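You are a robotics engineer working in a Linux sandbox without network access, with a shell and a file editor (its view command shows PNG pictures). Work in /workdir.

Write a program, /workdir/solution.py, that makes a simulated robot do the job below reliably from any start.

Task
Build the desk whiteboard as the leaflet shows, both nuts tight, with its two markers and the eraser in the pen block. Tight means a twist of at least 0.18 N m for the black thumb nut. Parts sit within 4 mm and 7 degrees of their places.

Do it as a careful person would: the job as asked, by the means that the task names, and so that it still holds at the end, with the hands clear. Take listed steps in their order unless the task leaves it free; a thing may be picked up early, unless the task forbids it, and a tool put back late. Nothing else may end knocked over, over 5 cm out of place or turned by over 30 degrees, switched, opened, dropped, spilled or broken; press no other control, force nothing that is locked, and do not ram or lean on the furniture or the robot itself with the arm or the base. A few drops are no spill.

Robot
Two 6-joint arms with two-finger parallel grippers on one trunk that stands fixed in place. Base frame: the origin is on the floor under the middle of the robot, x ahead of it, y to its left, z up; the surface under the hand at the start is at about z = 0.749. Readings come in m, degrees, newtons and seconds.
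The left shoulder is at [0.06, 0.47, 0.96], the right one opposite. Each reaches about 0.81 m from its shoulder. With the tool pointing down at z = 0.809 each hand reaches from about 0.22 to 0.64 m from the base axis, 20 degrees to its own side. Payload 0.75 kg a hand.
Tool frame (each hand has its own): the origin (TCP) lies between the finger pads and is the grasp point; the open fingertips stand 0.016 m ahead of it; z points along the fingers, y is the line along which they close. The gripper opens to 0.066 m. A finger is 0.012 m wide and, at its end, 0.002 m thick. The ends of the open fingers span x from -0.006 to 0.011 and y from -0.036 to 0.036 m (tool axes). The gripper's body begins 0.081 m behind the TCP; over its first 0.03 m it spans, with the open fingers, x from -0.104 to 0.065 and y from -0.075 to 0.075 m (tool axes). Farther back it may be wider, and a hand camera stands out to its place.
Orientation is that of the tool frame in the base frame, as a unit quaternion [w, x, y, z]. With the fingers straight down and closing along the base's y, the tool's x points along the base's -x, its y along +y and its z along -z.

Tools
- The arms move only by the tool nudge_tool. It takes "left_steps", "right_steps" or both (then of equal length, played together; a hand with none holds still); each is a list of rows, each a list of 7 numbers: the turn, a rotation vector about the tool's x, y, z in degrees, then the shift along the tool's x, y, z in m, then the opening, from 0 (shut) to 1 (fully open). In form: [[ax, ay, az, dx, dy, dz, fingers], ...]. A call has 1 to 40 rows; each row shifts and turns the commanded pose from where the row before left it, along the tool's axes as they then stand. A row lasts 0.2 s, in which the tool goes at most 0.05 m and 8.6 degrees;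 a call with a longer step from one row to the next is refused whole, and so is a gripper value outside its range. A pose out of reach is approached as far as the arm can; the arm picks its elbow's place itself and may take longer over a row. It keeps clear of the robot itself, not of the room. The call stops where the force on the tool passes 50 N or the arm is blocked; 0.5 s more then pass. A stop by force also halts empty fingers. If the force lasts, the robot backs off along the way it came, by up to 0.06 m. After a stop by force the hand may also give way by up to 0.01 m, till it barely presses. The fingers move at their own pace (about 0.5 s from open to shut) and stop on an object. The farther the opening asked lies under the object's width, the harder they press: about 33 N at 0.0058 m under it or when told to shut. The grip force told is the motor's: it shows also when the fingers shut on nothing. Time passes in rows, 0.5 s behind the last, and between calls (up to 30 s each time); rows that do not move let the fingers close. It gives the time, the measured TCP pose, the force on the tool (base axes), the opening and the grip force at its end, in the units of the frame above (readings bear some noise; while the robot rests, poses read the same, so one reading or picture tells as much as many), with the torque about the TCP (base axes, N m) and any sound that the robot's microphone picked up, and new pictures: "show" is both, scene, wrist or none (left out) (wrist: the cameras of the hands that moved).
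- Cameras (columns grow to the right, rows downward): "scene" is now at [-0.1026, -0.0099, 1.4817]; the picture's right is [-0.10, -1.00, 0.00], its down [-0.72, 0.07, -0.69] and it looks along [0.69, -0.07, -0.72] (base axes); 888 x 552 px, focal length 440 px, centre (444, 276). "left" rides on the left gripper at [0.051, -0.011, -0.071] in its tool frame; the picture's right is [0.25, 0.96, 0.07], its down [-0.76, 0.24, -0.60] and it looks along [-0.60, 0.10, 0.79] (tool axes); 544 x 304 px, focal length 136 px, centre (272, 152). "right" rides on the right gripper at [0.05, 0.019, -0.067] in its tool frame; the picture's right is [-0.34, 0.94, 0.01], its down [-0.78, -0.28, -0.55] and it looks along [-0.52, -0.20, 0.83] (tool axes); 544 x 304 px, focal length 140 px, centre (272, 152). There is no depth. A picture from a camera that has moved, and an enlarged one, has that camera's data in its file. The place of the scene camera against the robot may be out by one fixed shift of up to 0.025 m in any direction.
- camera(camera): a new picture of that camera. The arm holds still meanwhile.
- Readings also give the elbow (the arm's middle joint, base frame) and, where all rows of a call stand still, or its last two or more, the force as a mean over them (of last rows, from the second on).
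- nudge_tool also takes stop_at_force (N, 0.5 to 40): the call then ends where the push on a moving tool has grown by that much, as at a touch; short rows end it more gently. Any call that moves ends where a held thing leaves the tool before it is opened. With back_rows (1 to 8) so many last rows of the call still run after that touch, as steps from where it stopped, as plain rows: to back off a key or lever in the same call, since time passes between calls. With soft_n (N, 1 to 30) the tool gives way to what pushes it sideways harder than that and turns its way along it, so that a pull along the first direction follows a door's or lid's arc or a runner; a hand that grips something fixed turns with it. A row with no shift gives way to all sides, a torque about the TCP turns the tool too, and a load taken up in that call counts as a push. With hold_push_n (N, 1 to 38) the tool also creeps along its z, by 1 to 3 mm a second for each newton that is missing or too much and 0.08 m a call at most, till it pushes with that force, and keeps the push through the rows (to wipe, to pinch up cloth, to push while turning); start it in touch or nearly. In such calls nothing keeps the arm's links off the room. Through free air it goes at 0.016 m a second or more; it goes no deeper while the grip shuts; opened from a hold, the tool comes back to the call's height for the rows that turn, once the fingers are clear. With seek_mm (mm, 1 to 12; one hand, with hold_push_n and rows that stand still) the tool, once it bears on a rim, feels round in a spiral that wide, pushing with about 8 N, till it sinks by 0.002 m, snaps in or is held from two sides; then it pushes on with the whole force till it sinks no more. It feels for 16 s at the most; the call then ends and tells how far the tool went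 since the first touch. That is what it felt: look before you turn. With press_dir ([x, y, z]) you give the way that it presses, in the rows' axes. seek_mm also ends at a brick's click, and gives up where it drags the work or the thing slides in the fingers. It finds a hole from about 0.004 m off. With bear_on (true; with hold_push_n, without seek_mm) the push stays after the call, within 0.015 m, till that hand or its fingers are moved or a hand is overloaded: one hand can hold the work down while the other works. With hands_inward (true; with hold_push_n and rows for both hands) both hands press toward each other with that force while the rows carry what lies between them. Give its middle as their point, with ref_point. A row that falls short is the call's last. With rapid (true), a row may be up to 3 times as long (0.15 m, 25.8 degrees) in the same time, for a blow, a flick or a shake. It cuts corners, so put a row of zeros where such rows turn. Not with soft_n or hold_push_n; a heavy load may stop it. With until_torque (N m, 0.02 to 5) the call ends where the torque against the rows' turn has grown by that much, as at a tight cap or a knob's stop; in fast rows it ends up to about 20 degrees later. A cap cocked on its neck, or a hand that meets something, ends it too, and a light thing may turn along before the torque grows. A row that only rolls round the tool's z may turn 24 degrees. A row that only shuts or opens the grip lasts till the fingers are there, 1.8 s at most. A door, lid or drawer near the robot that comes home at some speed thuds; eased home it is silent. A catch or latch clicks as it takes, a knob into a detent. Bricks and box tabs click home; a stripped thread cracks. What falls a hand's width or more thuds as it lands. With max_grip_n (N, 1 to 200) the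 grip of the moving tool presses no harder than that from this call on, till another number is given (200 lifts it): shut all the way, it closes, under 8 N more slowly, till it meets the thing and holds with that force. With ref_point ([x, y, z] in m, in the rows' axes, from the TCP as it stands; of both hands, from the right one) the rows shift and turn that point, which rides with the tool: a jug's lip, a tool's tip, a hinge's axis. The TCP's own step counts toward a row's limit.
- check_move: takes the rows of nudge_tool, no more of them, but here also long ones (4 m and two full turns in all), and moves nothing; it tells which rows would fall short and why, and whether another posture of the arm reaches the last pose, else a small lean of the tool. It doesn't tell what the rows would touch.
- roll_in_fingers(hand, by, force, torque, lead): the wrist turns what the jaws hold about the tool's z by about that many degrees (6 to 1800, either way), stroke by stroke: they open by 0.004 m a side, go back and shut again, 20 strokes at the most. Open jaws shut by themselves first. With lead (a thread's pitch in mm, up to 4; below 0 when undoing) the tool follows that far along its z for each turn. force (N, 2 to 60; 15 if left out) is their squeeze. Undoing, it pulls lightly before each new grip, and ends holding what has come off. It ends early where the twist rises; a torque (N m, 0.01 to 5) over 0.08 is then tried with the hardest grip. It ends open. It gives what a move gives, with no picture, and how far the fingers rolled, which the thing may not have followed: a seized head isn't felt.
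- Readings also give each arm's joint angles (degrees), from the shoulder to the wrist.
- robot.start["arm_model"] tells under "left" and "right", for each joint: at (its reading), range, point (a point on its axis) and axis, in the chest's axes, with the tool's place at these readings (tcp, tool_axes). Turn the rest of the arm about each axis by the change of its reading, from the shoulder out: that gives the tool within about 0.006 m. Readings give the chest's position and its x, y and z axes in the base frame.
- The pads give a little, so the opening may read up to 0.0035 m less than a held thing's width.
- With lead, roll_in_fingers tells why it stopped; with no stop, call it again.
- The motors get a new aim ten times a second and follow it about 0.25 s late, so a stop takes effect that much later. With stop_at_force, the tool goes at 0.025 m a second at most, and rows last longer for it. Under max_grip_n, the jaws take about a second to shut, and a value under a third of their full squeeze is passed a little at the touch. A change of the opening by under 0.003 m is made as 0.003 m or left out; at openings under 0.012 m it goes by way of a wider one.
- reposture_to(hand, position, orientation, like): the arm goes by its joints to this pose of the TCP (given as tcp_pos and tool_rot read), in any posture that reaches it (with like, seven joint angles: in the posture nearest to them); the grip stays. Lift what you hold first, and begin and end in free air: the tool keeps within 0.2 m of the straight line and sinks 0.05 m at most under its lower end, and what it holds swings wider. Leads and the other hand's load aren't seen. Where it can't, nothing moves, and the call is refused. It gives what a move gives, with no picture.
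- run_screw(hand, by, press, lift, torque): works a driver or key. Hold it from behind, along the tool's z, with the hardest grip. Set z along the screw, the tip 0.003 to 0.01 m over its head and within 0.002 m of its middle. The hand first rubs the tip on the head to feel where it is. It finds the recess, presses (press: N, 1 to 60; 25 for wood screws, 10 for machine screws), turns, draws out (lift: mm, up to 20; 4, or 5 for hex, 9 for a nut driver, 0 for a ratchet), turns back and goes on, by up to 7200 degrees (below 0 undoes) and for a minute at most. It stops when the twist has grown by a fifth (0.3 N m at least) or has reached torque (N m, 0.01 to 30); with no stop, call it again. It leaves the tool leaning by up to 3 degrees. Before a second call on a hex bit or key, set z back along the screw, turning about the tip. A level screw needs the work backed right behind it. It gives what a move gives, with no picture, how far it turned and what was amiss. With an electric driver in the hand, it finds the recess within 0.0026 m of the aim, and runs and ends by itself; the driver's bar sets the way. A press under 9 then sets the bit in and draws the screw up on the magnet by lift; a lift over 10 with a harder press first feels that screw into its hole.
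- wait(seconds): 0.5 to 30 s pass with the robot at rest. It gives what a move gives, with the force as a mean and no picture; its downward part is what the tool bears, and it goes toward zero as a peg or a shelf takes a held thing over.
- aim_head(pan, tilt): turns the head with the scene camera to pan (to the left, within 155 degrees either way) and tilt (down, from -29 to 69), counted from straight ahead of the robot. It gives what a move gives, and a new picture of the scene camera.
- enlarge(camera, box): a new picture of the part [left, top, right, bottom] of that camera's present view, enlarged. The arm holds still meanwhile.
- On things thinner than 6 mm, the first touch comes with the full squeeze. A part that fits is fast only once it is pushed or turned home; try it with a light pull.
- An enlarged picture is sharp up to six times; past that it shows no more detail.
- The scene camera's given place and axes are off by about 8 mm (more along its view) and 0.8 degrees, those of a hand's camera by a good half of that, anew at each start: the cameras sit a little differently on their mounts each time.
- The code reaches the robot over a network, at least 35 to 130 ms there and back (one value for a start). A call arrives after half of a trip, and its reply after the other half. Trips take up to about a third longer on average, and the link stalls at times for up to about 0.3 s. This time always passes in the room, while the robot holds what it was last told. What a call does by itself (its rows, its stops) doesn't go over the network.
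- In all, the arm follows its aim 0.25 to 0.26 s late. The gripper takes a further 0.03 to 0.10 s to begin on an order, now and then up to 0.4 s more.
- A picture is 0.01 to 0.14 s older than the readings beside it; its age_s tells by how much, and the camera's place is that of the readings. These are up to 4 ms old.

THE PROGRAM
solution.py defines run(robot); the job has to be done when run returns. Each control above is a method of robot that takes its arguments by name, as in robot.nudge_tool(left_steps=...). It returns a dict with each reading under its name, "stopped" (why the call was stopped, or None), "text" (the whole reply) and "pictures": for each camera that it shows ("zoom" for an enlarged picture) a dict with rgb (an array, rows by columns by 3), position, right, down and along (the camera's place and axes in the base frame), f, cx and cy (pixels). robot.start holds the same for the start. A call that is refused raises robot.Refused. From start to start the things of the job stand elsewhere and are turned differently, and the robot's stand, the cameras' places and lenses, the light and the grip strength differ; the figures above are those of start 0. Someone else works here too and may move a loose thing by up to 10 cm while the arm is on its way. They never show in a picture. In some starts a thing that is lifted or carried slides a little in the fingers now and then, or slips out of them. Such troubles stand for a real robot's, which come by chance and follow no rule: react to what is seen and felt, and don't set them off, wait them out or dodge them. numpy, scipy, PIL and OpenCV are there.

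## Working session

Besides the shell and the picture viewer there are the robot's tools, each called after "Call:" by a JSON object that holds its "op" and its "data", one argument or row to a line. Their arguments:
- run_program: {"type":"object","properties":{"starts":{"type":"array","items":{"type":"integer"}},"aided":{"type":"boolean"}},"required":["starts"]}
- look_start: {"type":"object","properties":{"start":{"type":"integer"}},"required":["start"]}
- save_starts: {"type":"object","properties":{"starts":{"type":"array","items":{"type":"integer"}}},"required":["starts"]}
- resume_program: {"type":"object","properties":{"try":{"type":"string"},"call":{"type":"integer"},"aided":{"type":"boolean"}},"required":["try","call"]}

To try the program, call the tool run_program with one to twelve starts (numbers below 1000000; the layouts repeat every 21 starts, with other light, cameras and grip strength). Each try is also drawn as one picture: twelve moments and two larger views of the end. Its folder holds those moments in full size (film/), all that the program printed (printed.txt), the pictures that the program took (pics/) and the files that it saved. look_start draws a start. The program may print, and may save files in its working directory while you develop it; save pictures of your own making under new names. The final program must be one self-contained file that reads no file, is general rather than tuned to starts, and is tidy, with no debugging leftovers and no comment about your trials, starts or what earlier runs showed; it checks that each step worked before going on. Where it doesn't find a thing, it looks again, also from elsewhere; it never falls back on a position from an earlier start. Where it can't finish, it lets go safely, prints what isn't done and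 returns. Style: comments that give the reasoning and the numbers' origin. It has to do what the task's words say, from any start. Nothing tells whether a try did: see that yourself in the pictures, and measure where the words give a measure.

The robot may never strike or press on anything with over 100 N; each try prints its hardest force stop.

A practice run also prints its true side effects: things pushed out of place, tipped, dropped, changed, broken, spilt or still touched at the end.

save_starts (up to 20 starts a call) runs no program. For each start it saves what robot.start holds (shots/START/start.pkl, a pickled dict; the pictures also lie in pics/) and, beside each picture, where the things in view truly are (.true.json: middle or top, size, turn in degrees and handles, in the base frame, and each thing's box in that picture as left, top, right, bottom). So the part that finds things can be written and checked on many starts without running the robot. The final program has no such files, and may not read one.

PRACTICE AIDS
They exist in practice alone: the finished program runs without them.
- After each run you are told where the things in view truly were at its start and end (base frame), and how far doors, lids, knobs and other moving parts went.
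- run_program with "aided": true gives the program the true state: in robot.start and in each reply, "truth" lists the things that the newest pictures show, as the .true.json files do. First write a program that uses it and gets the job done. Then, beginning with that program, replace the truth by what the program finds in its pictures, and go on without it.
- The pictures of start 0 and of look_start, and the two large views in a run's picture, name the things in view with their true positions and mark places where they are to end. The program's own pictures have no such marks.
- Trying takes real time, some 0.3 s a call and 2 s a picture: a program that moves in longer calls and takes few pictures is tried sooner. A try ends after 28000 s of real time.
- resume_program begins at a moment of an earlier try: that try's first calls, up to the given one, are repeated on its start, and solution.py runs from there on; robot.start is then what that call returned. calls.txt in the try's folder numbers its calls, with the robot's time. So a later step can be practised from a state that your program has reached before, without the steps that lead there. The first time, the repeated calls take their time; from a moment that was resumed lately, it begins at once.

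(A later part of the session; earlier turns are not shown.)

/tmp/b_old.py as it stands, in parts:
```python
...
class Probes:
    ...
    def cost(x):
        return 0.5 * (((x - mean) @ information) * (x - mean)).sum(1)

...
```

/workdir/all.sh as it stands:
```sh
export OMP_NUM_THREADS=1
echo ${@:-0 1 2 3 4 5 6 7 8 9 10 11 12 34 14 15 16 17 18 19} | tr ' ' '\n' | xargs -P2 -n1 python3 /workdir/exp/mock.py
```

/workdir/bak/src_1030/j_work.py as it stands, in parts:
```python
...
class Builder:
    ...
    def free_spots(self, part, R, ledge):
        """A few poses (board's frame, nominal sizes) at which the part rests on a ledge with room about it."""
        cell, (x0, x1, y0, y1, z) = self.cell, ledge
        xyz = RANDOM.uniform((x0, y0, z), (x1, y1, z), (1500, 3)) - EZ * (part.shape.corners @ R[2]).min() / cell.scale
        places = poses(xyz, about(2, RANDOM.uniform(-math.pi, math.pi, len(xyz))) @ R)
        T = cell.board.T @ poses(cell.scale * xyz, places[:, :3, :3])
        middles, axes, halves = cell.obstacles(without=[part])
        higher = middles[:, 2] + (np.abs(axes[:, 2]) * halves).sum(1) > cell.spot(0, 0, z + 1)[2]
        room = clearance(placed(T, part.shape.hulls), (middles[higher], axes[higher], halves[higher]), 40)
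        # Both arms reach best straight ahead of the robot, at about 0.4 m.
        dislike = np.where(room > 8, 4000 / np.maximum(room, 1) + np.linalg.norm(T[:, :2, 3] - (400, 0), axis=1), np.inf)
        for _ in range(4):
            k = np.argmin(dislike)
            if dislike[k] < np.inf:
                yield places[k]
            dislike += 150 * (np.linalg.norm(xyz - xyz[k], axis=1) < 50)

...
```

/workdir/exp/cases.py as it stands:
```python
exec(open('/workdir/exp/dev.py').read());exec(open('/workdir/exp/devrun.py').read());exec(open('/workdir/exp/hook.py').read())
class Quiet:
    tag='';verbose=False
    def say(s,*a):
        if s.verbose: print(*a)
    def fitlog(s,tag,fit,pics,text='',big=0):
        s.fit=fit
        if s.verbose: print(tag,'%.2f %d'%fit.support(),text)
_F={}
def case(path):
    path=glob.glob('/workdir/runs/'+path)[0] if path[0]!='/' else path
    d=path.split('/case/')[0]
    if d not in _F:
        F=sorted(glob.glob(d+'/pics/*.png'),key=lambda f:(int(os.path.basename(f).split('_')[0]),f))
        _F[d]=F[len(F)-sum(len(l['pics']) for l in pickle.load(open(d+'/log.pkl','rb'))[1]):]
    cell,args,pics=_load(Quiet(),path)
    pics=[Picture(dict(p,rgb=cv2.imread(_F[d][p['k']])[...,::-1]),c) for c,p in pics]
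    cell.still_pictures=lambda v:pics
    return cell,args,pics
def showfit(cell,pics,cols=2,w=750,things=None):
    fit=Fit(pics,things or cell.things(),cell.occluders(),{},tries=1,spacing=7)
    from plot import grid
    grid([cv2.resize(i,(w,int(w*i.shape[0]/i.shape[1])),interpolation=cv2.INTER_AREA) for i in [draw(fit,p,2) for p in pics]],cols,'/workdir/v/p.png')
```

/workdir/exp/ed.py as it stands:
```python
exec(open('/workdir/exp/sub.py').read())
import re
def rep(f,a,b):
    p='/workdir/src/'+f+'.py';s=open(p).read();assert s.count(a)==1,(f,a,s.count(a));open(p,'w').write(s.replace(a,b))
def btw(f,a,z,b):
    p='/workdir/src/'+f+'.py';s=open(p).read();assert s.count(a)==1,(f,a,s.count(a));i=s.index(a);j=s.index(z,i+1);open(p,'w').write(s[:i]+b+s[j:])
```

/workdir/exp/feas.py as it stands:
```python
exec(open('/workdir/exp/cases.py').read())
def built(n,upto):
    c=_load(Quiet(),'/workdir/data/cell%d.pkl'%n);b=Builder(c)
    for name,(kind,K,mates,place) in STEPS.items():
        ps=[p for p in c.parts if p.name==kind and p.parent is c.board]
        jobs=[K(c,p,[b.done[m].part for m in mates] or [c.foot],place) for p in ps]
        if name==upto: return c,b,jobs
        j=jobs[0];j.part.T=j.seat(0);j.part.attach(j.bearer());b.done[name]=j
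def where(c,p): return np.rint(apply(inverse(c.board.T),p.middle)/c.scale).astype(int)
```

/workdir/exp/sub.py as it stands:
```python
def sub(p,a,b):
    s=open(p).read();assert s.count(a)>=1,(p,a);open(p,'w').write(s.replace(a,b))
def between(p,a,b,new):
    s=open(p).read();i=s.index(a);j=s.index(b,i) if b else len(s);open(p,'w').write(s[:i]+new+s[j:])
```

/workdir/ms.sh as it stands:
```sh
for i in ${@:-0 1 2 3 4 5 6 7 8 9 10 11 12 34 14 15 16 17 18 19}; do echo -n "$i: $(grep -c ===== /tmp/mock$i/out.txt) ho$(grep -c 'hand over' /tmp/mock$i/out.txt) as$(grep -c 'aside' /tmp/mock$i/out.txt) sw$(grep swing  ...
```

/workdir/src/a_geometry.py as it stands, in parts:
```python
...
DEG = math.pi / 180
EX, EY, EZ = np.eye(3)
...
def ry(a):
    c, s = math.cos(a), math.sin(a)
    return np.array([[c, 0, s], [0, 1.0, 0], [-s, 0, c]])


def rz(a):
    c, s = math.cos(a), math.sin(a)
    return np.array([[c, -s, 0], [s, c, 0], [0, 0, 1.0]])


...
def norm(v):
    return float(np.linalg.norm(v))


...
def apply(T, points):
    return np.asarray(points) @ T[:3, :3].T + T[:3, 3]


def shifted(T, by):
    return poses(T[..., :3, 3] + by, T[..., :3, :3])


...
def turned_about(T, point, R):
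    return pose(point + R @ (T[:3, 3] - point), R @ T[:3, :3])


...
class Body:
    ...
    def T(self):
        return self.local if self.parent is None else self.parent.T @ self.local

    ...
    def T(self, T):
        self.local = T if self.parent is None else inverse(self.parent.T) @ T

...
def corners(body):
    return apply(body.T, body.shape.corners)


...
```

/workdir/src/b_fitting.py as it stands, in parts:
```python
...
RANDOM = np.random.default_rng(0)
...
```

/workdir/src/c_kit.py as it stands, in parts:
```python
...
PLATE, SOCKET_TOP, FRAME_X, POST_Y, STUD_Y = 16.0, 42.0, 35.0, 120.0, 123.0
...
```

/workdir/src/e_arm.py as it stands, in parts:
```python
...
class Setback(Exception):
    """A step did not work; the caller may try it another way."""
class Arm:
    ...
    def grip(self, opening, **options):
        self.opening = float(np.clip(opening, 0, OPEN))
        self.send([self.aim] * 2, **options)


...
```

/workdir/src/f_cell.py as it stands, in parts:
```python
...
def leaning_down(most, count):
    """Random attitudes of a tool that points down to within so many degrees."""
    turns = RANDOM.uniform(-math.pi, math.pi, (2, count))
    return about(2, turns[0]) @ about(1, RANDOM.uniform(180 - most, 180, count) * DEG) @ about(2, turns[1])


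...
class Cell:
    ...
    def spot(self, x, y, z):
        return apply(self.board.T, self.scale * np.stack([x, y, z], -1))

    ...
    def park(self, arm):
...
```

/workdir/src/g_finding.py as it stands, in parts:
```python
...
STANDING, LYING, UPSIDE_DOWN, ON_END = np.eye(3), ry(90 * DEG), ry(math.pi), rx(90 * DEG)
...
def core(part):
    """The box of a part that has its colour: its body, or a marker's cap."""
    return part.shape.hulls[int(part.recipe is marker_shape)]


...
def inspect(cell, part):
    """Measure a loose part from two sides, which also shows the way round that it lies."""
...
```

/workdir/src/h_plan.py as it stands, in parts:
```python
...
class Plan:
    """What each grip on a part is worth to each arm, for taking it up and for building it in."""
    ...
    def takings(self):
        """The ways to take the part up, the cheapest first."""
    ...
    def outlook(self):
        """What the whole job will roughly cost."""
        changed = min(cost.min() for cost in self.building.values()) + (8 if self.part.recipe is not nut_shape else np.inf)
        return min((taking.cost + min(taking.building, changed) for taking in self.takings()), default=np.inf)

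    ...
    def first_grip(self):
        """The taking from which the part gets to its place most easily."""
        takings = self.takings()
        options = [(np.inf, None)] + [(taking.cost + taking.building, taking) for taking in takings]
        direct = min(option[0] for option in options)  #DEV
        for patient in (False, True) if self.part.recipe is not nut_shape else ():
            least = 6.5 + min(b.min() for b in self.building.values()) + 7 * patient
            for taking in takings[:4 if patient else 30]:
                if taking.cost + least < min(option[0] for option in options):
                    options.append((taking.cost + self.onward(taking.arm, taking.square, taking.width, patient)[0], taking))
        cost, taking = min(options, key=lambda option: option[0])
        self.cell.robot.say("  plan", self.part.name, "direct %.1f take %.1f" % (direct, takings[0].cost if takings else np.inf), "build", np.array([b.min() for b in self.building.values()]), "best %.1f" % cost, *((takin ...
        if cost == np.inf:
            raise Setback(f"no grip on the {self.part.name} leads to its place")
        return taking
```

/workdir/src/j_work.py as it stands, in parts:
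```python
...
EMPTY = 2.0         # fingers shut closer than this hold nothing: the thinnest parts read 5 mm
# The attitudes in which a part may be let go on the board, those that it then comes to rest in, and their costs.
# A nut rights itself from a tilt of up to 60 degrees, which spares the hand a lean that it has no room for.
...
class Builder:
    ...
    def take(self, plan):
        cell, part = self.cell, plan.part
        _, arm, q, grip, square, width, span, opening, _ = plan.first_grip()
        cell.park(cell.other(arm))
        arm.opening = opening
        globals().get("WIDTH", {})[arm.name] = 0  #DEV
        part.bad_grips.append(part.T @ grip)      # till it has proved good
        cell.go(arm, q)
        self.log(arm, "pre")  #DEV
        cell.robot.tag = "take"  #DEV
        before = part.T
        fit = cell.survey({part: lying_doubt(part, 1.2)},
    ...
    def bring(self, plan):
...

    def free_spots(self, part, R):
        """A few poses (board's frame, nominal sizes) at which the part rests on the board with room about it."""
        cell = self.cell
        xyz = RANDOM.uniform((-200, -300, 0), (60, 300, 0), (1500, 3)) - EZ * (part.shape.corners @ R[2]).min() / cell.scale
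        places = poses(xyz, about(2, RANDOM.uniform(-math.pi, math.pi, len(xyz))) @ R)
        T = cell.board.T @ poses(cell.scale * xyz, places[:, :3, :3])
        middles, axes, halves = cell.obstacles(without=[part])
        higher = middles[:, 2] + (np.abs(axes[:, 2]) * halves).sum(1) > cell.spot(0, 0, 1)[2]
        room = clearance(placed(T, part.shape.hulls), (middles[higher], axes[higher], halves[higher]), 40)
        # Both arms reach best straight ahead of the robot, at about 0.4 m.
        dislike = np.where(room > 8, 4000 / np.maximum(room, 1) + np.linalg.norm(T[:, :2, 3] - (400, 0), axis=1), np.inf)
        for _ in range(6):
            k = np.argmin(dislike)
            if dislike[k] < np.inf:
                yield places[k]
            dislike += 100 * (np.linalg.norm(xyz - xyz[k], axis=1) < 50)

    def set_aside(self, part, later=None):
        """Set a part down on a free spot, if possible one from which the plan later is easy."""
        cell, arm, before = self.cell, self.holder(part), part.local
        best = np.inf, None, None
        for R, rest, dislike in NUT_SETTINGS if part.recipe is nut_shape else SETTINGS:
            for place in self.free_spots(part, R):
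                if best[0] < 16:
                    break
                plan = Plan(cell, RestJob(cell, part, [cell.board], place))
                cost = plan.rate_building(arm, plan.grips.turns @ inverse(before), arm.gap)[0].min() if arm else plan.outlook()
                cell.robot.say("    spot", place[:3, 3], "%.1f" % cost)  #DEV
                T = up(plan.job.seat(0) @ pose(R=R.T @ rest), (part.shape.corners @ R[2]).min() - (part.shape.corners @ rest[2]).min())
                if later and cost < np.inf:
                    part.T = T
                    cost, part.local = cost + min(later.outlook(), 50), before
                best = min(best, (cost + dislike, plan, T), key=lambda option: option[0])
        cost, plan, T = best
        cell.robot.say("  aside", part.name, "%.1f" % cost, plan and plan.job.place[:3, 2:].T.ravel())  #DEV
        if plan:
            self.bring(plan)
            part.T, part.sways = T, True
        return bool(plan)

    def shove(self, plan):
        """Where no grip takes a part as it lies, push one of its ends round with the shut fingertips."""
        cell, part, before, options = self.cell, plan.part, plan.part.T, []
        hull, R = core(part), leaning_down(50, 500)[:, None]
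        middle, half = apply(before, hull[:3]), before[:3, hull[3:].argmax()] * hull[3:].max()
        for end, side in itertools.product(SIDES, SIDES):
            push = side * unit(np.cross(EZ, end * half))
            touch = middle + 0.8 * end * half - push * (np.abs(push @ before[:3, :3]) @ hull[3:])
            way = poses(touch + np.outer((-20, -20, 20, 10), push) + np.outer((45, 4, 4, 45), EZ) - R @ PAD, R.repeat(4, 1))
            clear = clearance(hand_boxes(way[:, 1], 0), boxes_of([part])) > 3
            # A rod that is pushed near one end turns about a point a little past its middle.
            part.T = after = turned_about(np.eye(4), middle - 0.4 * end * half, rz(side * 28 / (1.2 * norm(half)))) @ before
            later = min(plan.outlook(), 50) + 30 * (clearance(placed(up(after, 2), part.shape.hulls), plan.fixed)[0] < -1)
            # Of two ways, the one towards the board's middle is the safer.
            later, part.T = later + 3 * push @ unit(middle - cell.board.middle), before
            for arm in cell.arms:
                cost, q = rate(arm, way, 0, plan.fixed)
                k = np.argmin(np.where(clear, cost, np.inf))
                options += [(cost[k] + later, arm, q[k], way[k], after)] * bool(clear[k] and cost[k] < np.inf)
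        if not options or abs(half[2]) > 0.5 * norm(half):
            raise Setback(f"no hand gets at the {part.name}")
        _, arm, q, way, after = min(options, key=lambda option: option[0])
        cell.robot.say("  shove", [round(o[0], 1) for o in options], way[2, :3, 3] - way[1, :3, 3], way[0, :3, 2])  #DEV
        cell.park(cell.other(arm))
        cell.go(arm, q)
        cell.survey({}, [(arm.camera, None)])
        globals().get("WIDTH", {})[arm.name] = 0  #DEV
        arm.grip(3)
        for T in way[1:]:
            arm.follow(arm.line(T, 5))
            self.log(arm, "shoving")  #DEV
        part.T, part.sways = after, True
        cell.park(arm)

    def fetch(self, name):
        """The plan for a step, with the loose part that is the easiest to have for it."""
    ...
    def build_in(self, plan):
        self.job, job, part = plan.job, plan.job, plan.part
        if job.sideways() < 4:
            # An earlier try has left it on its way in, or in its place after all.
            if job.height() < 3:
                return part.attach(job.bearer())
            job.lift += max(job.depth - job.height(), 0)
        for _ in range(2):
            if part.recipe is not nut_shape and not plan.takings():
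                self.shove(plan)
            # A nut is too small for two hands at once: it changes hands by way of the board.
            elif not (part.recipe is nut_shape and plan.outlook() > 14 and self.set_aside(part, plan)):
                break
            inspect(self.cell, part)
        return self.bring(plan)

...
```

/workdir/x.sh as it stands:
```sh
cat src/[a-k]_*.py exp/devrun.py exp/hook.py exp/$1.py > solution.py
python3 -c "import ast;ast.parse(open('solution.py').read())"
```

```bash
cd /workdir && grep -h 'plan sign' /tmp/mock6/out.txt | head -2; grep -h 'spot\|plan nut' /tmp/mock19/out.txt | cut -d']' -f2- | tr -s ' ' | tr '\n' ';' | cut -c1-900; cat > /tmp/e1.py <<'E'
exec(open('/workdir/exp/ed.py').read())
rep('j_work','leaning_down(50, 500)','leaning_down(60, 1500)')
rep('j_work','(-20, -20, 20, 10)','(-20, -30, 20, 10)')
E
python3 /tmp/e1.py; sh x.sh full;cat > /tmp/a.py <<'E'
exec(open('/workdir/exp/feas.py').read())
c,b,jobs=built(19,'right nut');p=Plan(c,jobs[0]);nut=p.part
for t in p.takings()[:30:3]: print('%.1f'%t.cost,t.arm.name,'z in part',t.grip[:3,2],'world',(nut.T@t.grip)[:3,2],'x',(nut.T@t.grip)[:3,0],'%.1f'%t.building)
c,b,jobs=built(6,'sign');p=Plan(c,jobs[0]);s=p.part;T0=s.T;c.robot.verbose=1
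for a in (15,25,35,45,60,75):
  for dx in (0,-12):
    s.T=shifted(turned_about(T0,apply(T0,core(s)[:3]),rz(a*DEG)),dx*EX);print(a,dx,end=' ')
    try: p.first_grip()
    except Setback: pass
E
OMP_NUM_THREADS=1 python3 /tmp/a.py
```

```text
[253 t532 w28 c28]   plan sign direct inf take 5.3 build [1.23  inf] best inf
[259 t543 w35 c35]   plan sign direct inf take 5.3 build [1.23  inf] best inf
 spot [-199.49 158.92 0. ] 4.0; spot [-188.61 213.17 0. ] 5.7; spot [-122.71 -32.76 0. ] 2.6; spot [-65.04 213.6 0. ] inf; spot [-109.09 38.1 0. ] 3.1; spot [-195.06 268.55 0. ] 9.1; spot [-199.51 169.99 6.5 ] 4.6; spot [-191.83 222.07 6.5 ] inf; spot [-119.03 -17.48 6.5 ] 2.5; spot [-56.05 222.58 6.5 ] 18.0; spot [-104.89 66.72 6.5 ] 5.2; spot [-126.28 -74.5 6.5 ] 2.4; spot [-191. 169.52 13. ] 15.0; spot [-195.42 117.27 13. ] 10.1; spot [-120.57 7.41 13. ] inf; spot [-198.61 231.45 13. ] inf; spot [-109.16 67.63 13. ] inf; spot [-81.95 190.38 13. ] inf; plan nut direct 10.1 take 1.2 build [1.3 1.56] best 10.1 right [ 1.84 -1.06 12.41] z [-0.61 0.35 -0.71] y [0.5 0.87 0. ] span 25; plan nut direct 2.8 take 1.3 build [1.48 1.63] best 2.8 left [ 0. -0. 10.29] z [ 0.97 -0. -0.26] y [-0. 1. 0.] span 25; plan nut direct 7.3 take 5.6 build [ inf 0.93] best 7.3 right [-0. 0. 10.29] z [ 0.26 0. 
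5.6 right z in part [ 0.48  0.13 -0.87] world [ 0.18  0.33 -0.93] x [-0.86 -0.41 -0.31] 3.8
5.6 right z in part [ 0.26  0.   -0.97] world [-0.03  0.15 -0.99] x [0.97 0.25 0.01] 1.7
5.8 right z in part [ 0.26  0.   -0.97] world [-0.03  0.15 -0.99] x [0.97 0.25 0.01] 4.6
6.5 right z in part [ 0.68 -0.18 -0.71] world [ 0.49  0.07 -0.87] x [-0.87  0.04 -0.48] 0.9
6.8 right z in part [ 0.48  0.13 -0.87] world [ 0.18  0.33 -0.93] x [0.86 0.41 0.31] 3.9
7.0 right z in part [ 0.26  0.   -0.97] world [-0.03  0.15 -0.99] x [0.97 0.25 0.01] 4.6
7.5 right z in part [ 0.26  0.   -0.97] world [-0.03  0.15 -0.99] x [-0.97 -0.25 -0.01] 1.9
7.8 right z in part [ 0.25 -0.07 -0.97] world [-0.02  0.08 -1.  ] x [-1.    0.    0.02] 5.0
8.3 right z in part [ 0.53  0.07 -0.85] world [ 0.24  0.28 -0.93] x [-0.97  0.02 -0.24] 3.8
8.3 right z in part [ 0.25  0.07 -0.97] world [-0.05  0.21 -0.98] x [0.88 0.48 0.06] 1.7
15 0   plan sign direct inf take inf build [1.23  inf] best inf
15 -12   plan sign direct inf take 14.0 build [1.23  inf] best 22.9 right [ 2.9   0.78 22.2 ] z [-0.97 -0.22 -0.14] y [ 0.   -0.54  0.84] span 41
25 0   plan sign direct inf take 17.4 build [1.23  inf] best 26.4 right [ 2.9   0.78 22.2 ] z [-0.97 -0.22 -0.14] y [ 0.   -0.54  0.84] span 41
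25 -12   plan sign direct inf take 13.4 build [1.23  inf] best 22.4 right [ 2.9   0.78 22.2 ] z [-0.97 -0.22 -0.14] y [ 0.   -0.54  0.84] span 41
35 0   plan sign direct inf take 15.3 build [1.23  inf] best 24.2 right [ 2.9   0.78 22.2 ] z [-0.97 -0.22 -0.14] y [ 0.   -0.54  0.84] span 41
35 -12   plan sign direct inf take 13.4 build [1.23  inf] best 22.5 right [ 2.9   0.78 22.2 ] z [-0.97 -0.22 -0.14] y [ 0.   -0.54  0.84] span 41
45 0   plan sign direct inf take 18.3 build [1.23  inf] best 27.5 right [ 2.9   0.78 22.2 ] z [-0.97 -0.22 -0.14] y [-0.    0.54 -0.84] span 41
45 -12   plan sign direct inf take 8.4 build [1.23  inf] best 17.4 right [ 2.9   0.78 22.2 ] z [-0.97 -0.26  0.  ] y [0. 0. 1.] span 27
60 0   plan sign direct inf take 10.6 build [1.23  inf] best 19.5 right [ 2.9   0.78 22.2 ] z [-0.97 -0.26  0.  ] y [0. 0. 1.] span 27
60 -12   plan sign direct inf take 7.4 build [1.23  inf] best 16.4 right [ 2.9   0.78 22.2 ] z [-0.97 -0.26 -0.  ] y [-0. -0.  1.] span 27
75 0   plan sign direct inf take 9.1 build [1.23  inf] best 21.4 right [ 2.9   0.78 22.2 ] z [-0.97 -0.26  0.  ] y [-0.  0. -1.] span 27
75 -12   plan sign direct inf take 7.3 build [1.23  inf] best 16.6 right [ 2.9   0.78 22.2 ] z [-0.97 -0.26  0.  ] y [-0.  0. -1.] span 27
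```

```bash
cd /workdir && cat > /tmp/e1.py <<'E'
exec(open('/workdir/exp/ed.py').read())
btw('j_work','# The attitudes in which','TIGHT =','''# How a part may be set down: where (x0, x1, y0, y1, z), the attitude that it is let go in, the one that it comes to
# rest in, and the cost. From the foot's plate or the sign's holder a nut can be taken with a flatter hand than from
# the board. And it rights itself from a tilt, which spares the hand a lean that it has no room for.
ON_BOARD, ON_PLATE, ON_HOLDER = (-200, 60, -300, 300, 0), (-50, -35, -135, 135, PLATE), (-188, -188, -178, -162, 14)
SETTINGS = [(ON_BOARD, R, R, 10 * (R is not STANDING)) for R in (STANDING, LYING, LYING.T, UPSIDE_DOWN)]
NUT_SETTINGS = ([(area, STANDING, STANDING, 0) for area in (ON_BOARD, ON_PLATE, ON_HOLDER)]
                + [(ON_BOARD, ry(30 * DEG), STANDING, 3), (ON_BOARD, LYING, LYING, 25)])
''')
btw('j_work','    def free_spots(','        places = poses','''    def free_spots(self, part, area, R):
        """A few poses (board's frame, nominal sizes) at which the part rests in that area with room about it."""
        cell, (x0, x1, y0, y1, z) = self.cell, area
        xyz = RANDOM.uniform((x0, y0, z), (x1, y1, z), (1500, 3)) - EZ * (part.shape.corners @ R[2]).min() / cell.scale
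''')
rep('j_work','cell.spot(0, 0, 1)[2]','cell.spot(0, 0, z + 1)[2]')
rep('j_work','for R, rest, dislike in NUT','for area, R, rest, dislike in NUT')
rep('j_work','self.free_spots(part, R)','self.free_spots(part, area, R)')
rep('j_work','''        if not options or abs(half[2]) > 0.5 * norm(half):
            raise Setback(f"no hand gets at the {part.name}")
        _, arm, q, way, after = min(options, key=lambda option: option[0])
''','''        cost, arm, q, way, after = min(options, key=lambda option: option[0])
        if not cost < plan.outlook():
            return False
''')
rep('j_work','''                k = np.argmin(np.where(clear, cost, np.inf))
                options += [(cost[k] + later, arm, q[k], way[k], after)] * bool(clear[k] and cost[k] < np.inf)
''','''                cost = np.where(clear, 0.3 * cost + later, np.inf)
                options.append((cost.min(), arm, q[cost.argmin()], way[cost.argmin()], after))
''')
rep('j_work','''        part.T, part.sways = after, True
        cell.park(arm)
''','''        part.T, part.sways = after, True
        cell.park(arm)
        return True
''')
rep('j_work','"""Where no grip takes a part as it lies, push one of its ends round with the shut fingertips."""','"""Push one end of a lying part round with the shut fingertips, if that promises a better grip on it."""')
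btw('j_work','''        for _ in range(2):
            if part.recipe is not nut_shape and not plan''','        return self.bring(plan)','''        # A nut is too small for two hands at once: it changes hands by way of the board. Other parts do so in need.
        most = 14 if part.recipe is nut_shape else 40
        for _ in range(3):
            extent = np.ptp(corners(part), axis=0)
            awkward = extent[2] < extent.max() / 2 and all(taking.cost > 11 for taking in plan.takings())
            if not (awkward and self.shove(plan) or plan.first_grip()[0] > most and self.set_aside(part, plan)):
                break
            inspect(self.cell, part)
            most += 8
''')
rep('h_plan','''        if cost == np.inf:
            raise Setback(f"no grip on the {self.part.name} leads to its place")
        return taking''','''        return cost, taking''')
rep('h_plan','"""The taking from which the part gets to its place most easily."""','"""The least cost of getting the part to its place, and the taking that leads there."""')
rep('j_work','''        _, arm, q, grip, square, width, span, opening, _ = plan.first_grip()
''','''        _, taking = plan.first_grip()
        if not taking:
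            raise Setback(f"no grip on the {part.name} leads to its place")
        _, arm, q, grip, square, width, span, opening, _ = taking
''')
E
python3 /tmp/e1.py; sh x.sh full; sh all.sh 6 19; sh ms.sh 6 19; grep -h 'shove\|aside\|plan sign\|plan nut' /tmp/mock{6,19}/out.txt | sed 's/np.float64//g' | cut -c1-150
```

```text
6: 14 ho6 as0 sw 136/15 72/45 c35] | 19: 14 ho8 as1 sw 32/90 120/30 c82] | [235 t475 w26 c26]   shove [(inf), (24.2), (inf), (inf), (inf), (50.4), (inf), (30.8)] [-38.56 -31.83   0.  ] [ 0.34  0.44 -0.83]
[244 t499 w27 c27]   shove [(inf), (19.1), (inf), (inf), (inf), (16.8), (inf), (27.5)] [17.44 46.86  0.  ] [ 0.52  0.17 -0.84]
[253 t520 w28 c27]   plan sign direct inf take 8.6 build [1.23  inf] best 17.5 right [ 2.9   0.78 22.2 ] z [-0.97 -0.26  0.  ] y [-0.  0.  1.] span 27
[253 t520 w28 c28]   plan sign direct inf take 8.6 build [1.23  inf] best 17.6 right [ 2.9   0.78 22.2 ] z [-0.97 -0.26  0.  ] y [-0.  0.  1.] span 27
[289 t604 w29 c29]   plan nut direct 2.7 take 1.6 build [0.85  inf] best 2.7 left [-0.   -0.   10.36] z [-0.07 -0.25 -0.97] y [ 0.97 -0.26 -0.  ] span
[289 t604 w29 c29]   plan nut direct 2.7 take 1.6 build [0.85  inf] best 2.7 left [-0.   -0.   10.36] z [-0.07 -0.25 -0.97] y [ 0.97 -0.26 -0.  ] span
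[325 t680 w30 c29]   plan nut direct 7.2 take 2.0 build [1.56 1.24] best 7.2 right [-0.    0.   10.36] z [-0.5  -0.5  -0.71] y [-0.71  0.71  0.  ] spa
[325 t680 w30 c29]   plan nut direct 7.2 take 2.0 build [1.56 1.24] best 7.2 right [-0.    0.   10.36] z [-0.5  -0.5  -0.71] y [-0.71  0.71  0.  ] spa
[271 t529 w32 c32]   plan sign direct 6.4 take 0.8 build [ inf 1.73] best 6.4 right [-0.   17.64 24.51] z [-0.   -0.71 -0.71] y [-1.  0.  0.] span 12
[271 t529 w32 c32]   plan sign direct 6.4 take 0.8 build [ inf 1.73] best 6.4 right [-0.   17.64 24.51] z [-0.   -0.71 -0.71] y [-1.  0.  0.] span 12
[292 t567 w33 c33]   plan nut direct inf take 1.2 build [1.48 1.63] best inf
[292 t567 w37 c36]   aside nut 10.7 [  0.     0.     1.   -48.53  30.66  16.  ]
[292 t567 w37 c36]   plan nut direct 3.8 take 1.2 build [4.98 2.11] best 3.8 right [ 0.   -0.   10.29] z [-0.22 -0.13 -0.97] y [-0.5   0.87  0.  ] spa
[312 t602 w37 c37]   plan nut direct 6.9 take 2.0 build [1.48 1.63] best 6.9 right [-0.    0.   10.29] z [-0.75  0.43 -0.5 ] y [-0.5  -0.87  0.  ] spa
[312 t602 w37 c37]   plan nut direct 6.9 take 2.0 build [1.48 1.63] best 6.9 right [-0.    0.   10.29] z [-0.75  0.43 -0.5 ] y [-0.5  -0.87  0.  ] spa
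[350 t672 w38 c38]   plan nut direct 7.3 take 5.6 build [ inf 0.93] best 7.3 right [-0.    0.   10.29] z [ 0.26  0.   -0.97] y [ 0. -1.  0.] span 25
[350 t672 w38 c38]   plan nut direct 7.3 take 5.6 build [ inf 0.93] best 7.3 right [-0.    0.   10.29] z [ 0.26  0.   -0.97] y [ 0. -1.  0.] span 25
```

```bash
cd /workdir && ls && wc -l src/*.py && cat x.sh
```

```text
all.sh
bak
data
det.sh
exp
lg.sh
ms.sh
pics
runs
shots
show.py
solution.py
src
st.sh
start0
v
x.sh
   255 src/a_geometry.py
   244 src/b_fitting.py
   144 src/c_kit.py
   238 src/d_kinematics.py
   201 src/e_arm.py
   332 src/f_cell.py
   408 src/g_finding.py
   224 src/h_plan.py
   151 src/i_jobs.py
   490 src/j_work.py
    43 src/k_run.py
    24 src/kin0.py
    19 src/plot.py
  2773 total
cat src/[a-k]_*.py exp/devrun.py exp/hook.py exp/$1.py > solution.py
python3 -c "import ast;ast.parse(open('solution.py').read())"
```

```bash
cd /workdir && cp -r src bak/src_1155 && cat exp/devrun.py exp/hook.py exp/full.py && cat src/k_run.py && cat st.sh lg.sh
```

```text
import pickle,time,os,json,sys,traceback,glob
np.set_printoptions(precision=2,suppress=True,linewidth=200)
def draw(fit,pic,k=1,gamma=0.7):
    im=np.clip(255*(pic.rgb[...,::-1]/255.)**gamma,0,255).astype(np.uint8);im=cv2.resize(im,None,fx=k,fy=k,interpolation=cv2.INTER_CUBIC)
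    for p in (fit.probes if fit else []):
        if p.picture is pic:
            for uv,a in zip(p.uv,p.agreement()):
                cv2.circle(im,tuple(int(x) for x in np.rint(((uv+.5)*k-.5)*8)),8,(0,255,0) if a>.5 else (0,200,255) if a>.2 else (0,0,255),-1,cv2.LINE_AA,3)
    return im
def tw(A,B): return twist_between(A,B)*[1,1,1,1/DEG,1/DEG,1/DEG]
class Logged:
    def __init__(s,robot):
        s._r=robot;s.start=robot.start;s.Refused=robot.Refused;s.log=[];s.tag='';s.extra={};s.out=open('out.txt','w');s.t=0;s.truth=[];s.t0=time.time();s.base=0;s.cell=None
        os.makedirs('fit',exist_ok=True)
    def say(s,*a):
        print('[%d t%.0f w%.0f c%.0f]'%(s.base+len(s.log),s.t,time.time()-s.t0,time.process_time()),*a,file=s.out);s.out.flush()
    def fitlog(s,tag,fit,pics,text='',big=False):
        if fit: s.say('  fit',tag,'sup %.2f %d'%fit.support(),text)
        if big: return cv2.imwrite('fit/%04d_%s.jpg'%(s.base+len(s.log),tag),draw(fit,pics[0]))
        ims=[draw(fit,p) for p in pics];ims=[cv2.resize(i,(700,int(700*i.shape[0]/i.shape[1])),interpolation=cv2.INTER_AREA if i.shape[1]>700 else cv2.INTER_CUBIC) for i in ims]
        G=np.zeros((436*((len(ims)+1)//2),1400 if len(ims)>1 else 700,3),np.uint8)
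        for k,i in enumerate(ims): G[k//2*436:k//2*436+min(436,i.shape[0]),k%2*700:k%2*700+700]=i[:436]
        cv2.imwrite('fit/%04d_%s.jpg'%(s.base+len(s.log),tag.replace(' ','_')),G,[cv2.IMWRITE_JPEG_QUALITY,85])
    def __getattr__(s,name):
        f=getattr(s._r,name)
        def call(**k):
            t0=time.time();r=f(**k);s.t=r.get('t',s.t);s.last=r
            s.log.append(dict(n=s.base+len(s.log)+1,name=name,tag=s.tag,args=k,extra=dict(s.extra),r={a:b for a,b in r.items() if a!='pictures'},dt=time.time()-t0,pics={c:{a:b for a,b in p.items() if a!='rgb'} for c,p in r.get('pictures',{}).items()}))
            if r.get('truth'): s.truth=r['truth']
            odd=[l for l in r['text'].split('\n') if l and not l.startswith(('t:','left_','right_','chest','head pan','left joints','right joints','taken')) and 'of its own' not in l]
            if odd: s.say('  !!',name,odd)
            return r
        return call
    def save(s): pickle.dump(({a:({c:{x:y for x,y in p.items() if x!='rgb'} for c,p in b.items()} if a=='pictures' else b) for a,b in s.start.items()},s.log),open('log.pkl','wb'))
    def checkpoint(s,cell,tag):
        class P(pickle.Pickler):
            def persistent_id(_,o):
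                if o is s: return 'robot'
                n=getattr(o,'__name__',None) if callable(o) else None
                if isinstance(n,str) and globals().get(n) is o and getattr(o,'__module__',None)==Body.__module__: return n
        P(open('state_%s_%d.pkl'%(tag.replace(' ','_'),s.base+len(s.log)),'wb')).dump(cell);s.save()
    def restore(s,path):
        class U(pickle.Unpickler):
            def persistent_load(_,n): return s if n=='robot' else globals()[n]
        s.base=int(path.split('_')[-1][:-4]);return U(open(path,'rb')).load()
KIND={'grooved post':'post','cross rail':'rail','cork strip':'cork','white panel':'panel','top bar':'bar','yellow sign':'sign','pen block':'block','slim blue marker':'marker','slim red marker':'marker','green eraser':'eraser','black thumb nut':'nut'}
def true_pose(t):
    return pose([t['centre'][0]*1e3,t['centre'][1]*1e3,t['foot_top_z'][0]*1e3],rz((t['yaw']+(-90 if 'post' in t['name'] else 90))*DEG))
def cheat(cell,T):
    f=[t for t in T if 'foot' in t['name']][0];sc=[t for t in T if 'framing' in t['name']][0]['size'][0]/.76
    E=cell.eye.T;cell.rescale(sc);cell.board.T=true_pose(f);cell.eye.T=E
    for t in T:
        if t['name'] in KIND and t['tilt']<2:
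            k=KIND[t['name']];p=Part(t['name'].replace('slim ','') if k=='marker' else k,globals()[k+'_shape'],sc,cell.board);p.T=true_pose(t);p.found=True;cell.parts.append(p)
MERITS=[];real_run=globals().get('run')
def run(robot):
    R=Logged(robot);g=globals();g['print']=lambda *a,**k:(__builtins__['print'] if isinstance(__builtins__,dict) else __builtins__.print)(*a,**{'file':R.out,**k})
    try: main(R)
    except Exception as e: R.say('CRASH',repr(e),' < '.join('%s:%d'%(f.name,f.lineno) for f in traceback.extract_tb(e.__traceback__)[::-1]))
    R.say('END');R.save()
def resume(R,pattern,only=None):
    b=R.restore(glob.glob('/workdir/runs/'+pattern)[0])
    if not b.done: b.persist(b.clear_the_back)
    for name in [n for n in STEPS if n not in b.done][:only]:
        R.say('=====',name);b.persist(lambda:b.step(name));R.checkpoint(b,name)
_made=made
def made(recipe,scale):
    s=_made(recipe,scale);s.key=(recipe.__name__,float(scale));return s
_pinit=Picture.__init__
def _pi(self,data,camera): _pinit(self,data,camera);self.meta={a:b for a,b in data.items() if a!='rgb'}
Picture.__init__=_pi
_SH={}
def _dump(R,obj,path):
    class P(pickle.Pickler):
        def persistent_id(_,o):
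            if o is R: return 'robot'
            if isinstance(o,Shape) and hasattr(o,'key'): return o.key
            n=getattr(o,'__name__',None) if callable(o) else None
            if isinstance(n,str) and globals().get(n) is o and getattr(o,'__module__',None)==Body.__module__: return n
    P(open(path,'wb')).dump(obj)
def _load(R,path):
    class U(pickle.Unpickler):
        def persistent_load(_,n):
            if isinstance(n,tuple):
                if n not in _SH: _SH[n]=made(globals()[n[0]],n[1])
                return _SH[n]
            return R if n=='robot' else globals()[n]
    return U(open(path,'rb')).load()
def _cp(s,b,tag): _dump(s,b,'state_%s_%d.pkl'%(tag.replace(' ','_'),s.base+len(s.log)));s.save()
def _rs(s,path): s.base=int(path.split('_')[-1][:-4]);return _load(s,path)
Logged.checkpoint=_cp;Logged.restore=_rs
_survey0=Cell.survey;_still0=Cell.still_pictures;_ARGS=[None]
def _survey1(self,priors,views,mishap=None):
    _ARGS[0]=(priors,mishap)
    try: return _survey0(self,priors,views,mishap)
    finally: _ARGS[0]=None
def _still1(self,views):
    pics=_still0(self,views);R=self.robot
    if isinstance(R,Logged):
        os.makedirs('case',exist_ok=True);_dump(R,(self,_ARGS[0],[(p.camera,p.meta) for p in pics]),'case/%04d_%s.pkl'%(R.base+len(R.log),R.tag if _ARGS[0] else 'inspect'))
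    return pics
Cell.survey=_survey1;Cell.still_pictures=_still1
_ga=Logged.__getattr__
def _ga1(s,name):
    f=_ga(s,name)
    def call(**k):
        r=f(**k)
        for c in sorted(r.get('pictures',{})): r['pictures'][c]['k']=s.__dict__.setdefault('np',0);s.np+=1
        return r
    return call
Logged.__getattr__=_ga1
def main(R): real_run(R)


def get_bearings(cell):
    """Clear the view, find the board and the parts, and learn how the arms' readings are off."""
    if not cell.board.found:
        for arm in cell.arms:
            arm.reposture(arm.q)
            arm.follow(arm.line(up(arm.hand.T, max(1080 - arm.hand.T[2, 3], 0)), 25))
        for arm in cell.arms:
            cell.park(arm)
        # Straight ahead the whole desk is in view; a second try looks from a little aside.
        reply = cell.robot.aim_head(pan=RANDOM.uniform(-4, 4), tilt=45)
        cell.eye.T = camera_pose(reply["pictures"]["scene"])
        first_look(cell)
        cell.calibration = Calibration(cell)
    for arm in cell.arms:
        cell.tour(arm)
    for part in cell.parts:
        if not part.found:
            seek(cell, part, 4)


def run(robot):
    cell = Cell(robot)
    builder = Builder(cell)
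    try:
        builder.persist(lambda: get_bearings(cell), 3)
        robot.checkpoint(builder, "cal")  #DEV
        builder.persist(builder.clear_the_back)
        for name in STEPS:
            robot.say("=====", name)  #DEV
            builder.persist(lambda: builder.step(name))
            robot.checkpoint(builder, name)  #DEV
        print("The whiteboard is built.")
    except (Setback, robot.Refused) as trouble:
        print(f"Giving up, as {trouble}. Not done:", ", ".join(name for name in STEPS if name not in builder.done))
        try:
            builder.recover()
            for arm in cell.arms:
                if arm.load and not builder.set_aside(arm.load):
                    print(f"There is no safe place to let go of the {arm.load.name}.")
        except (Setback, robot.Refused) as trouble:
            print("The hands could not be cleared, as", trouble)
# st.sh RUNPATTERN : steps and setbacks
for d in runs/$1*; do echo "## $d $(grep ===== $d/out.txt | sed -E 's/^\[([0-9]+) .*===== (.*)/\2@\1/' | tr '\n' ' ') $(tail -1 $d/out.txt)"; grep 'SETBACK\|CRASH\|aside\|Giving\|!!\|gone' $d/out.txt | sed -E 's/^\[([0-9]+) t[0-9]+ w[0-9]+ c[0-9]+\] */\1 /; s/:[0-9]+//g; s/ < (step|<lambda>).*//' | cut -c1-${2:-170} | head -${3:-14}; done
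# lg.sh RUN_startN FROM TO [width]   (call numbers)
awk -v a=$2 -v b=$3 '{n=substr($1,2)+0; if($1~/^\[/)m=n; if(m>=a&&m<=b)print}' runs/$1/out.txt | grep -v '^Setback' | sed -E 's/^\[([0-9]+) t[0-9]+ w[0-9]+ c[0-9]+\] */\1 /; s/ +/ /g; s/\[ /[/g; s/ \]/]/g; s/([0-9]\.[0-9])[0-9]( |\])/\1\2/g; s/M \[[^]]*\] //' | cut -c1-${4:-170}
```

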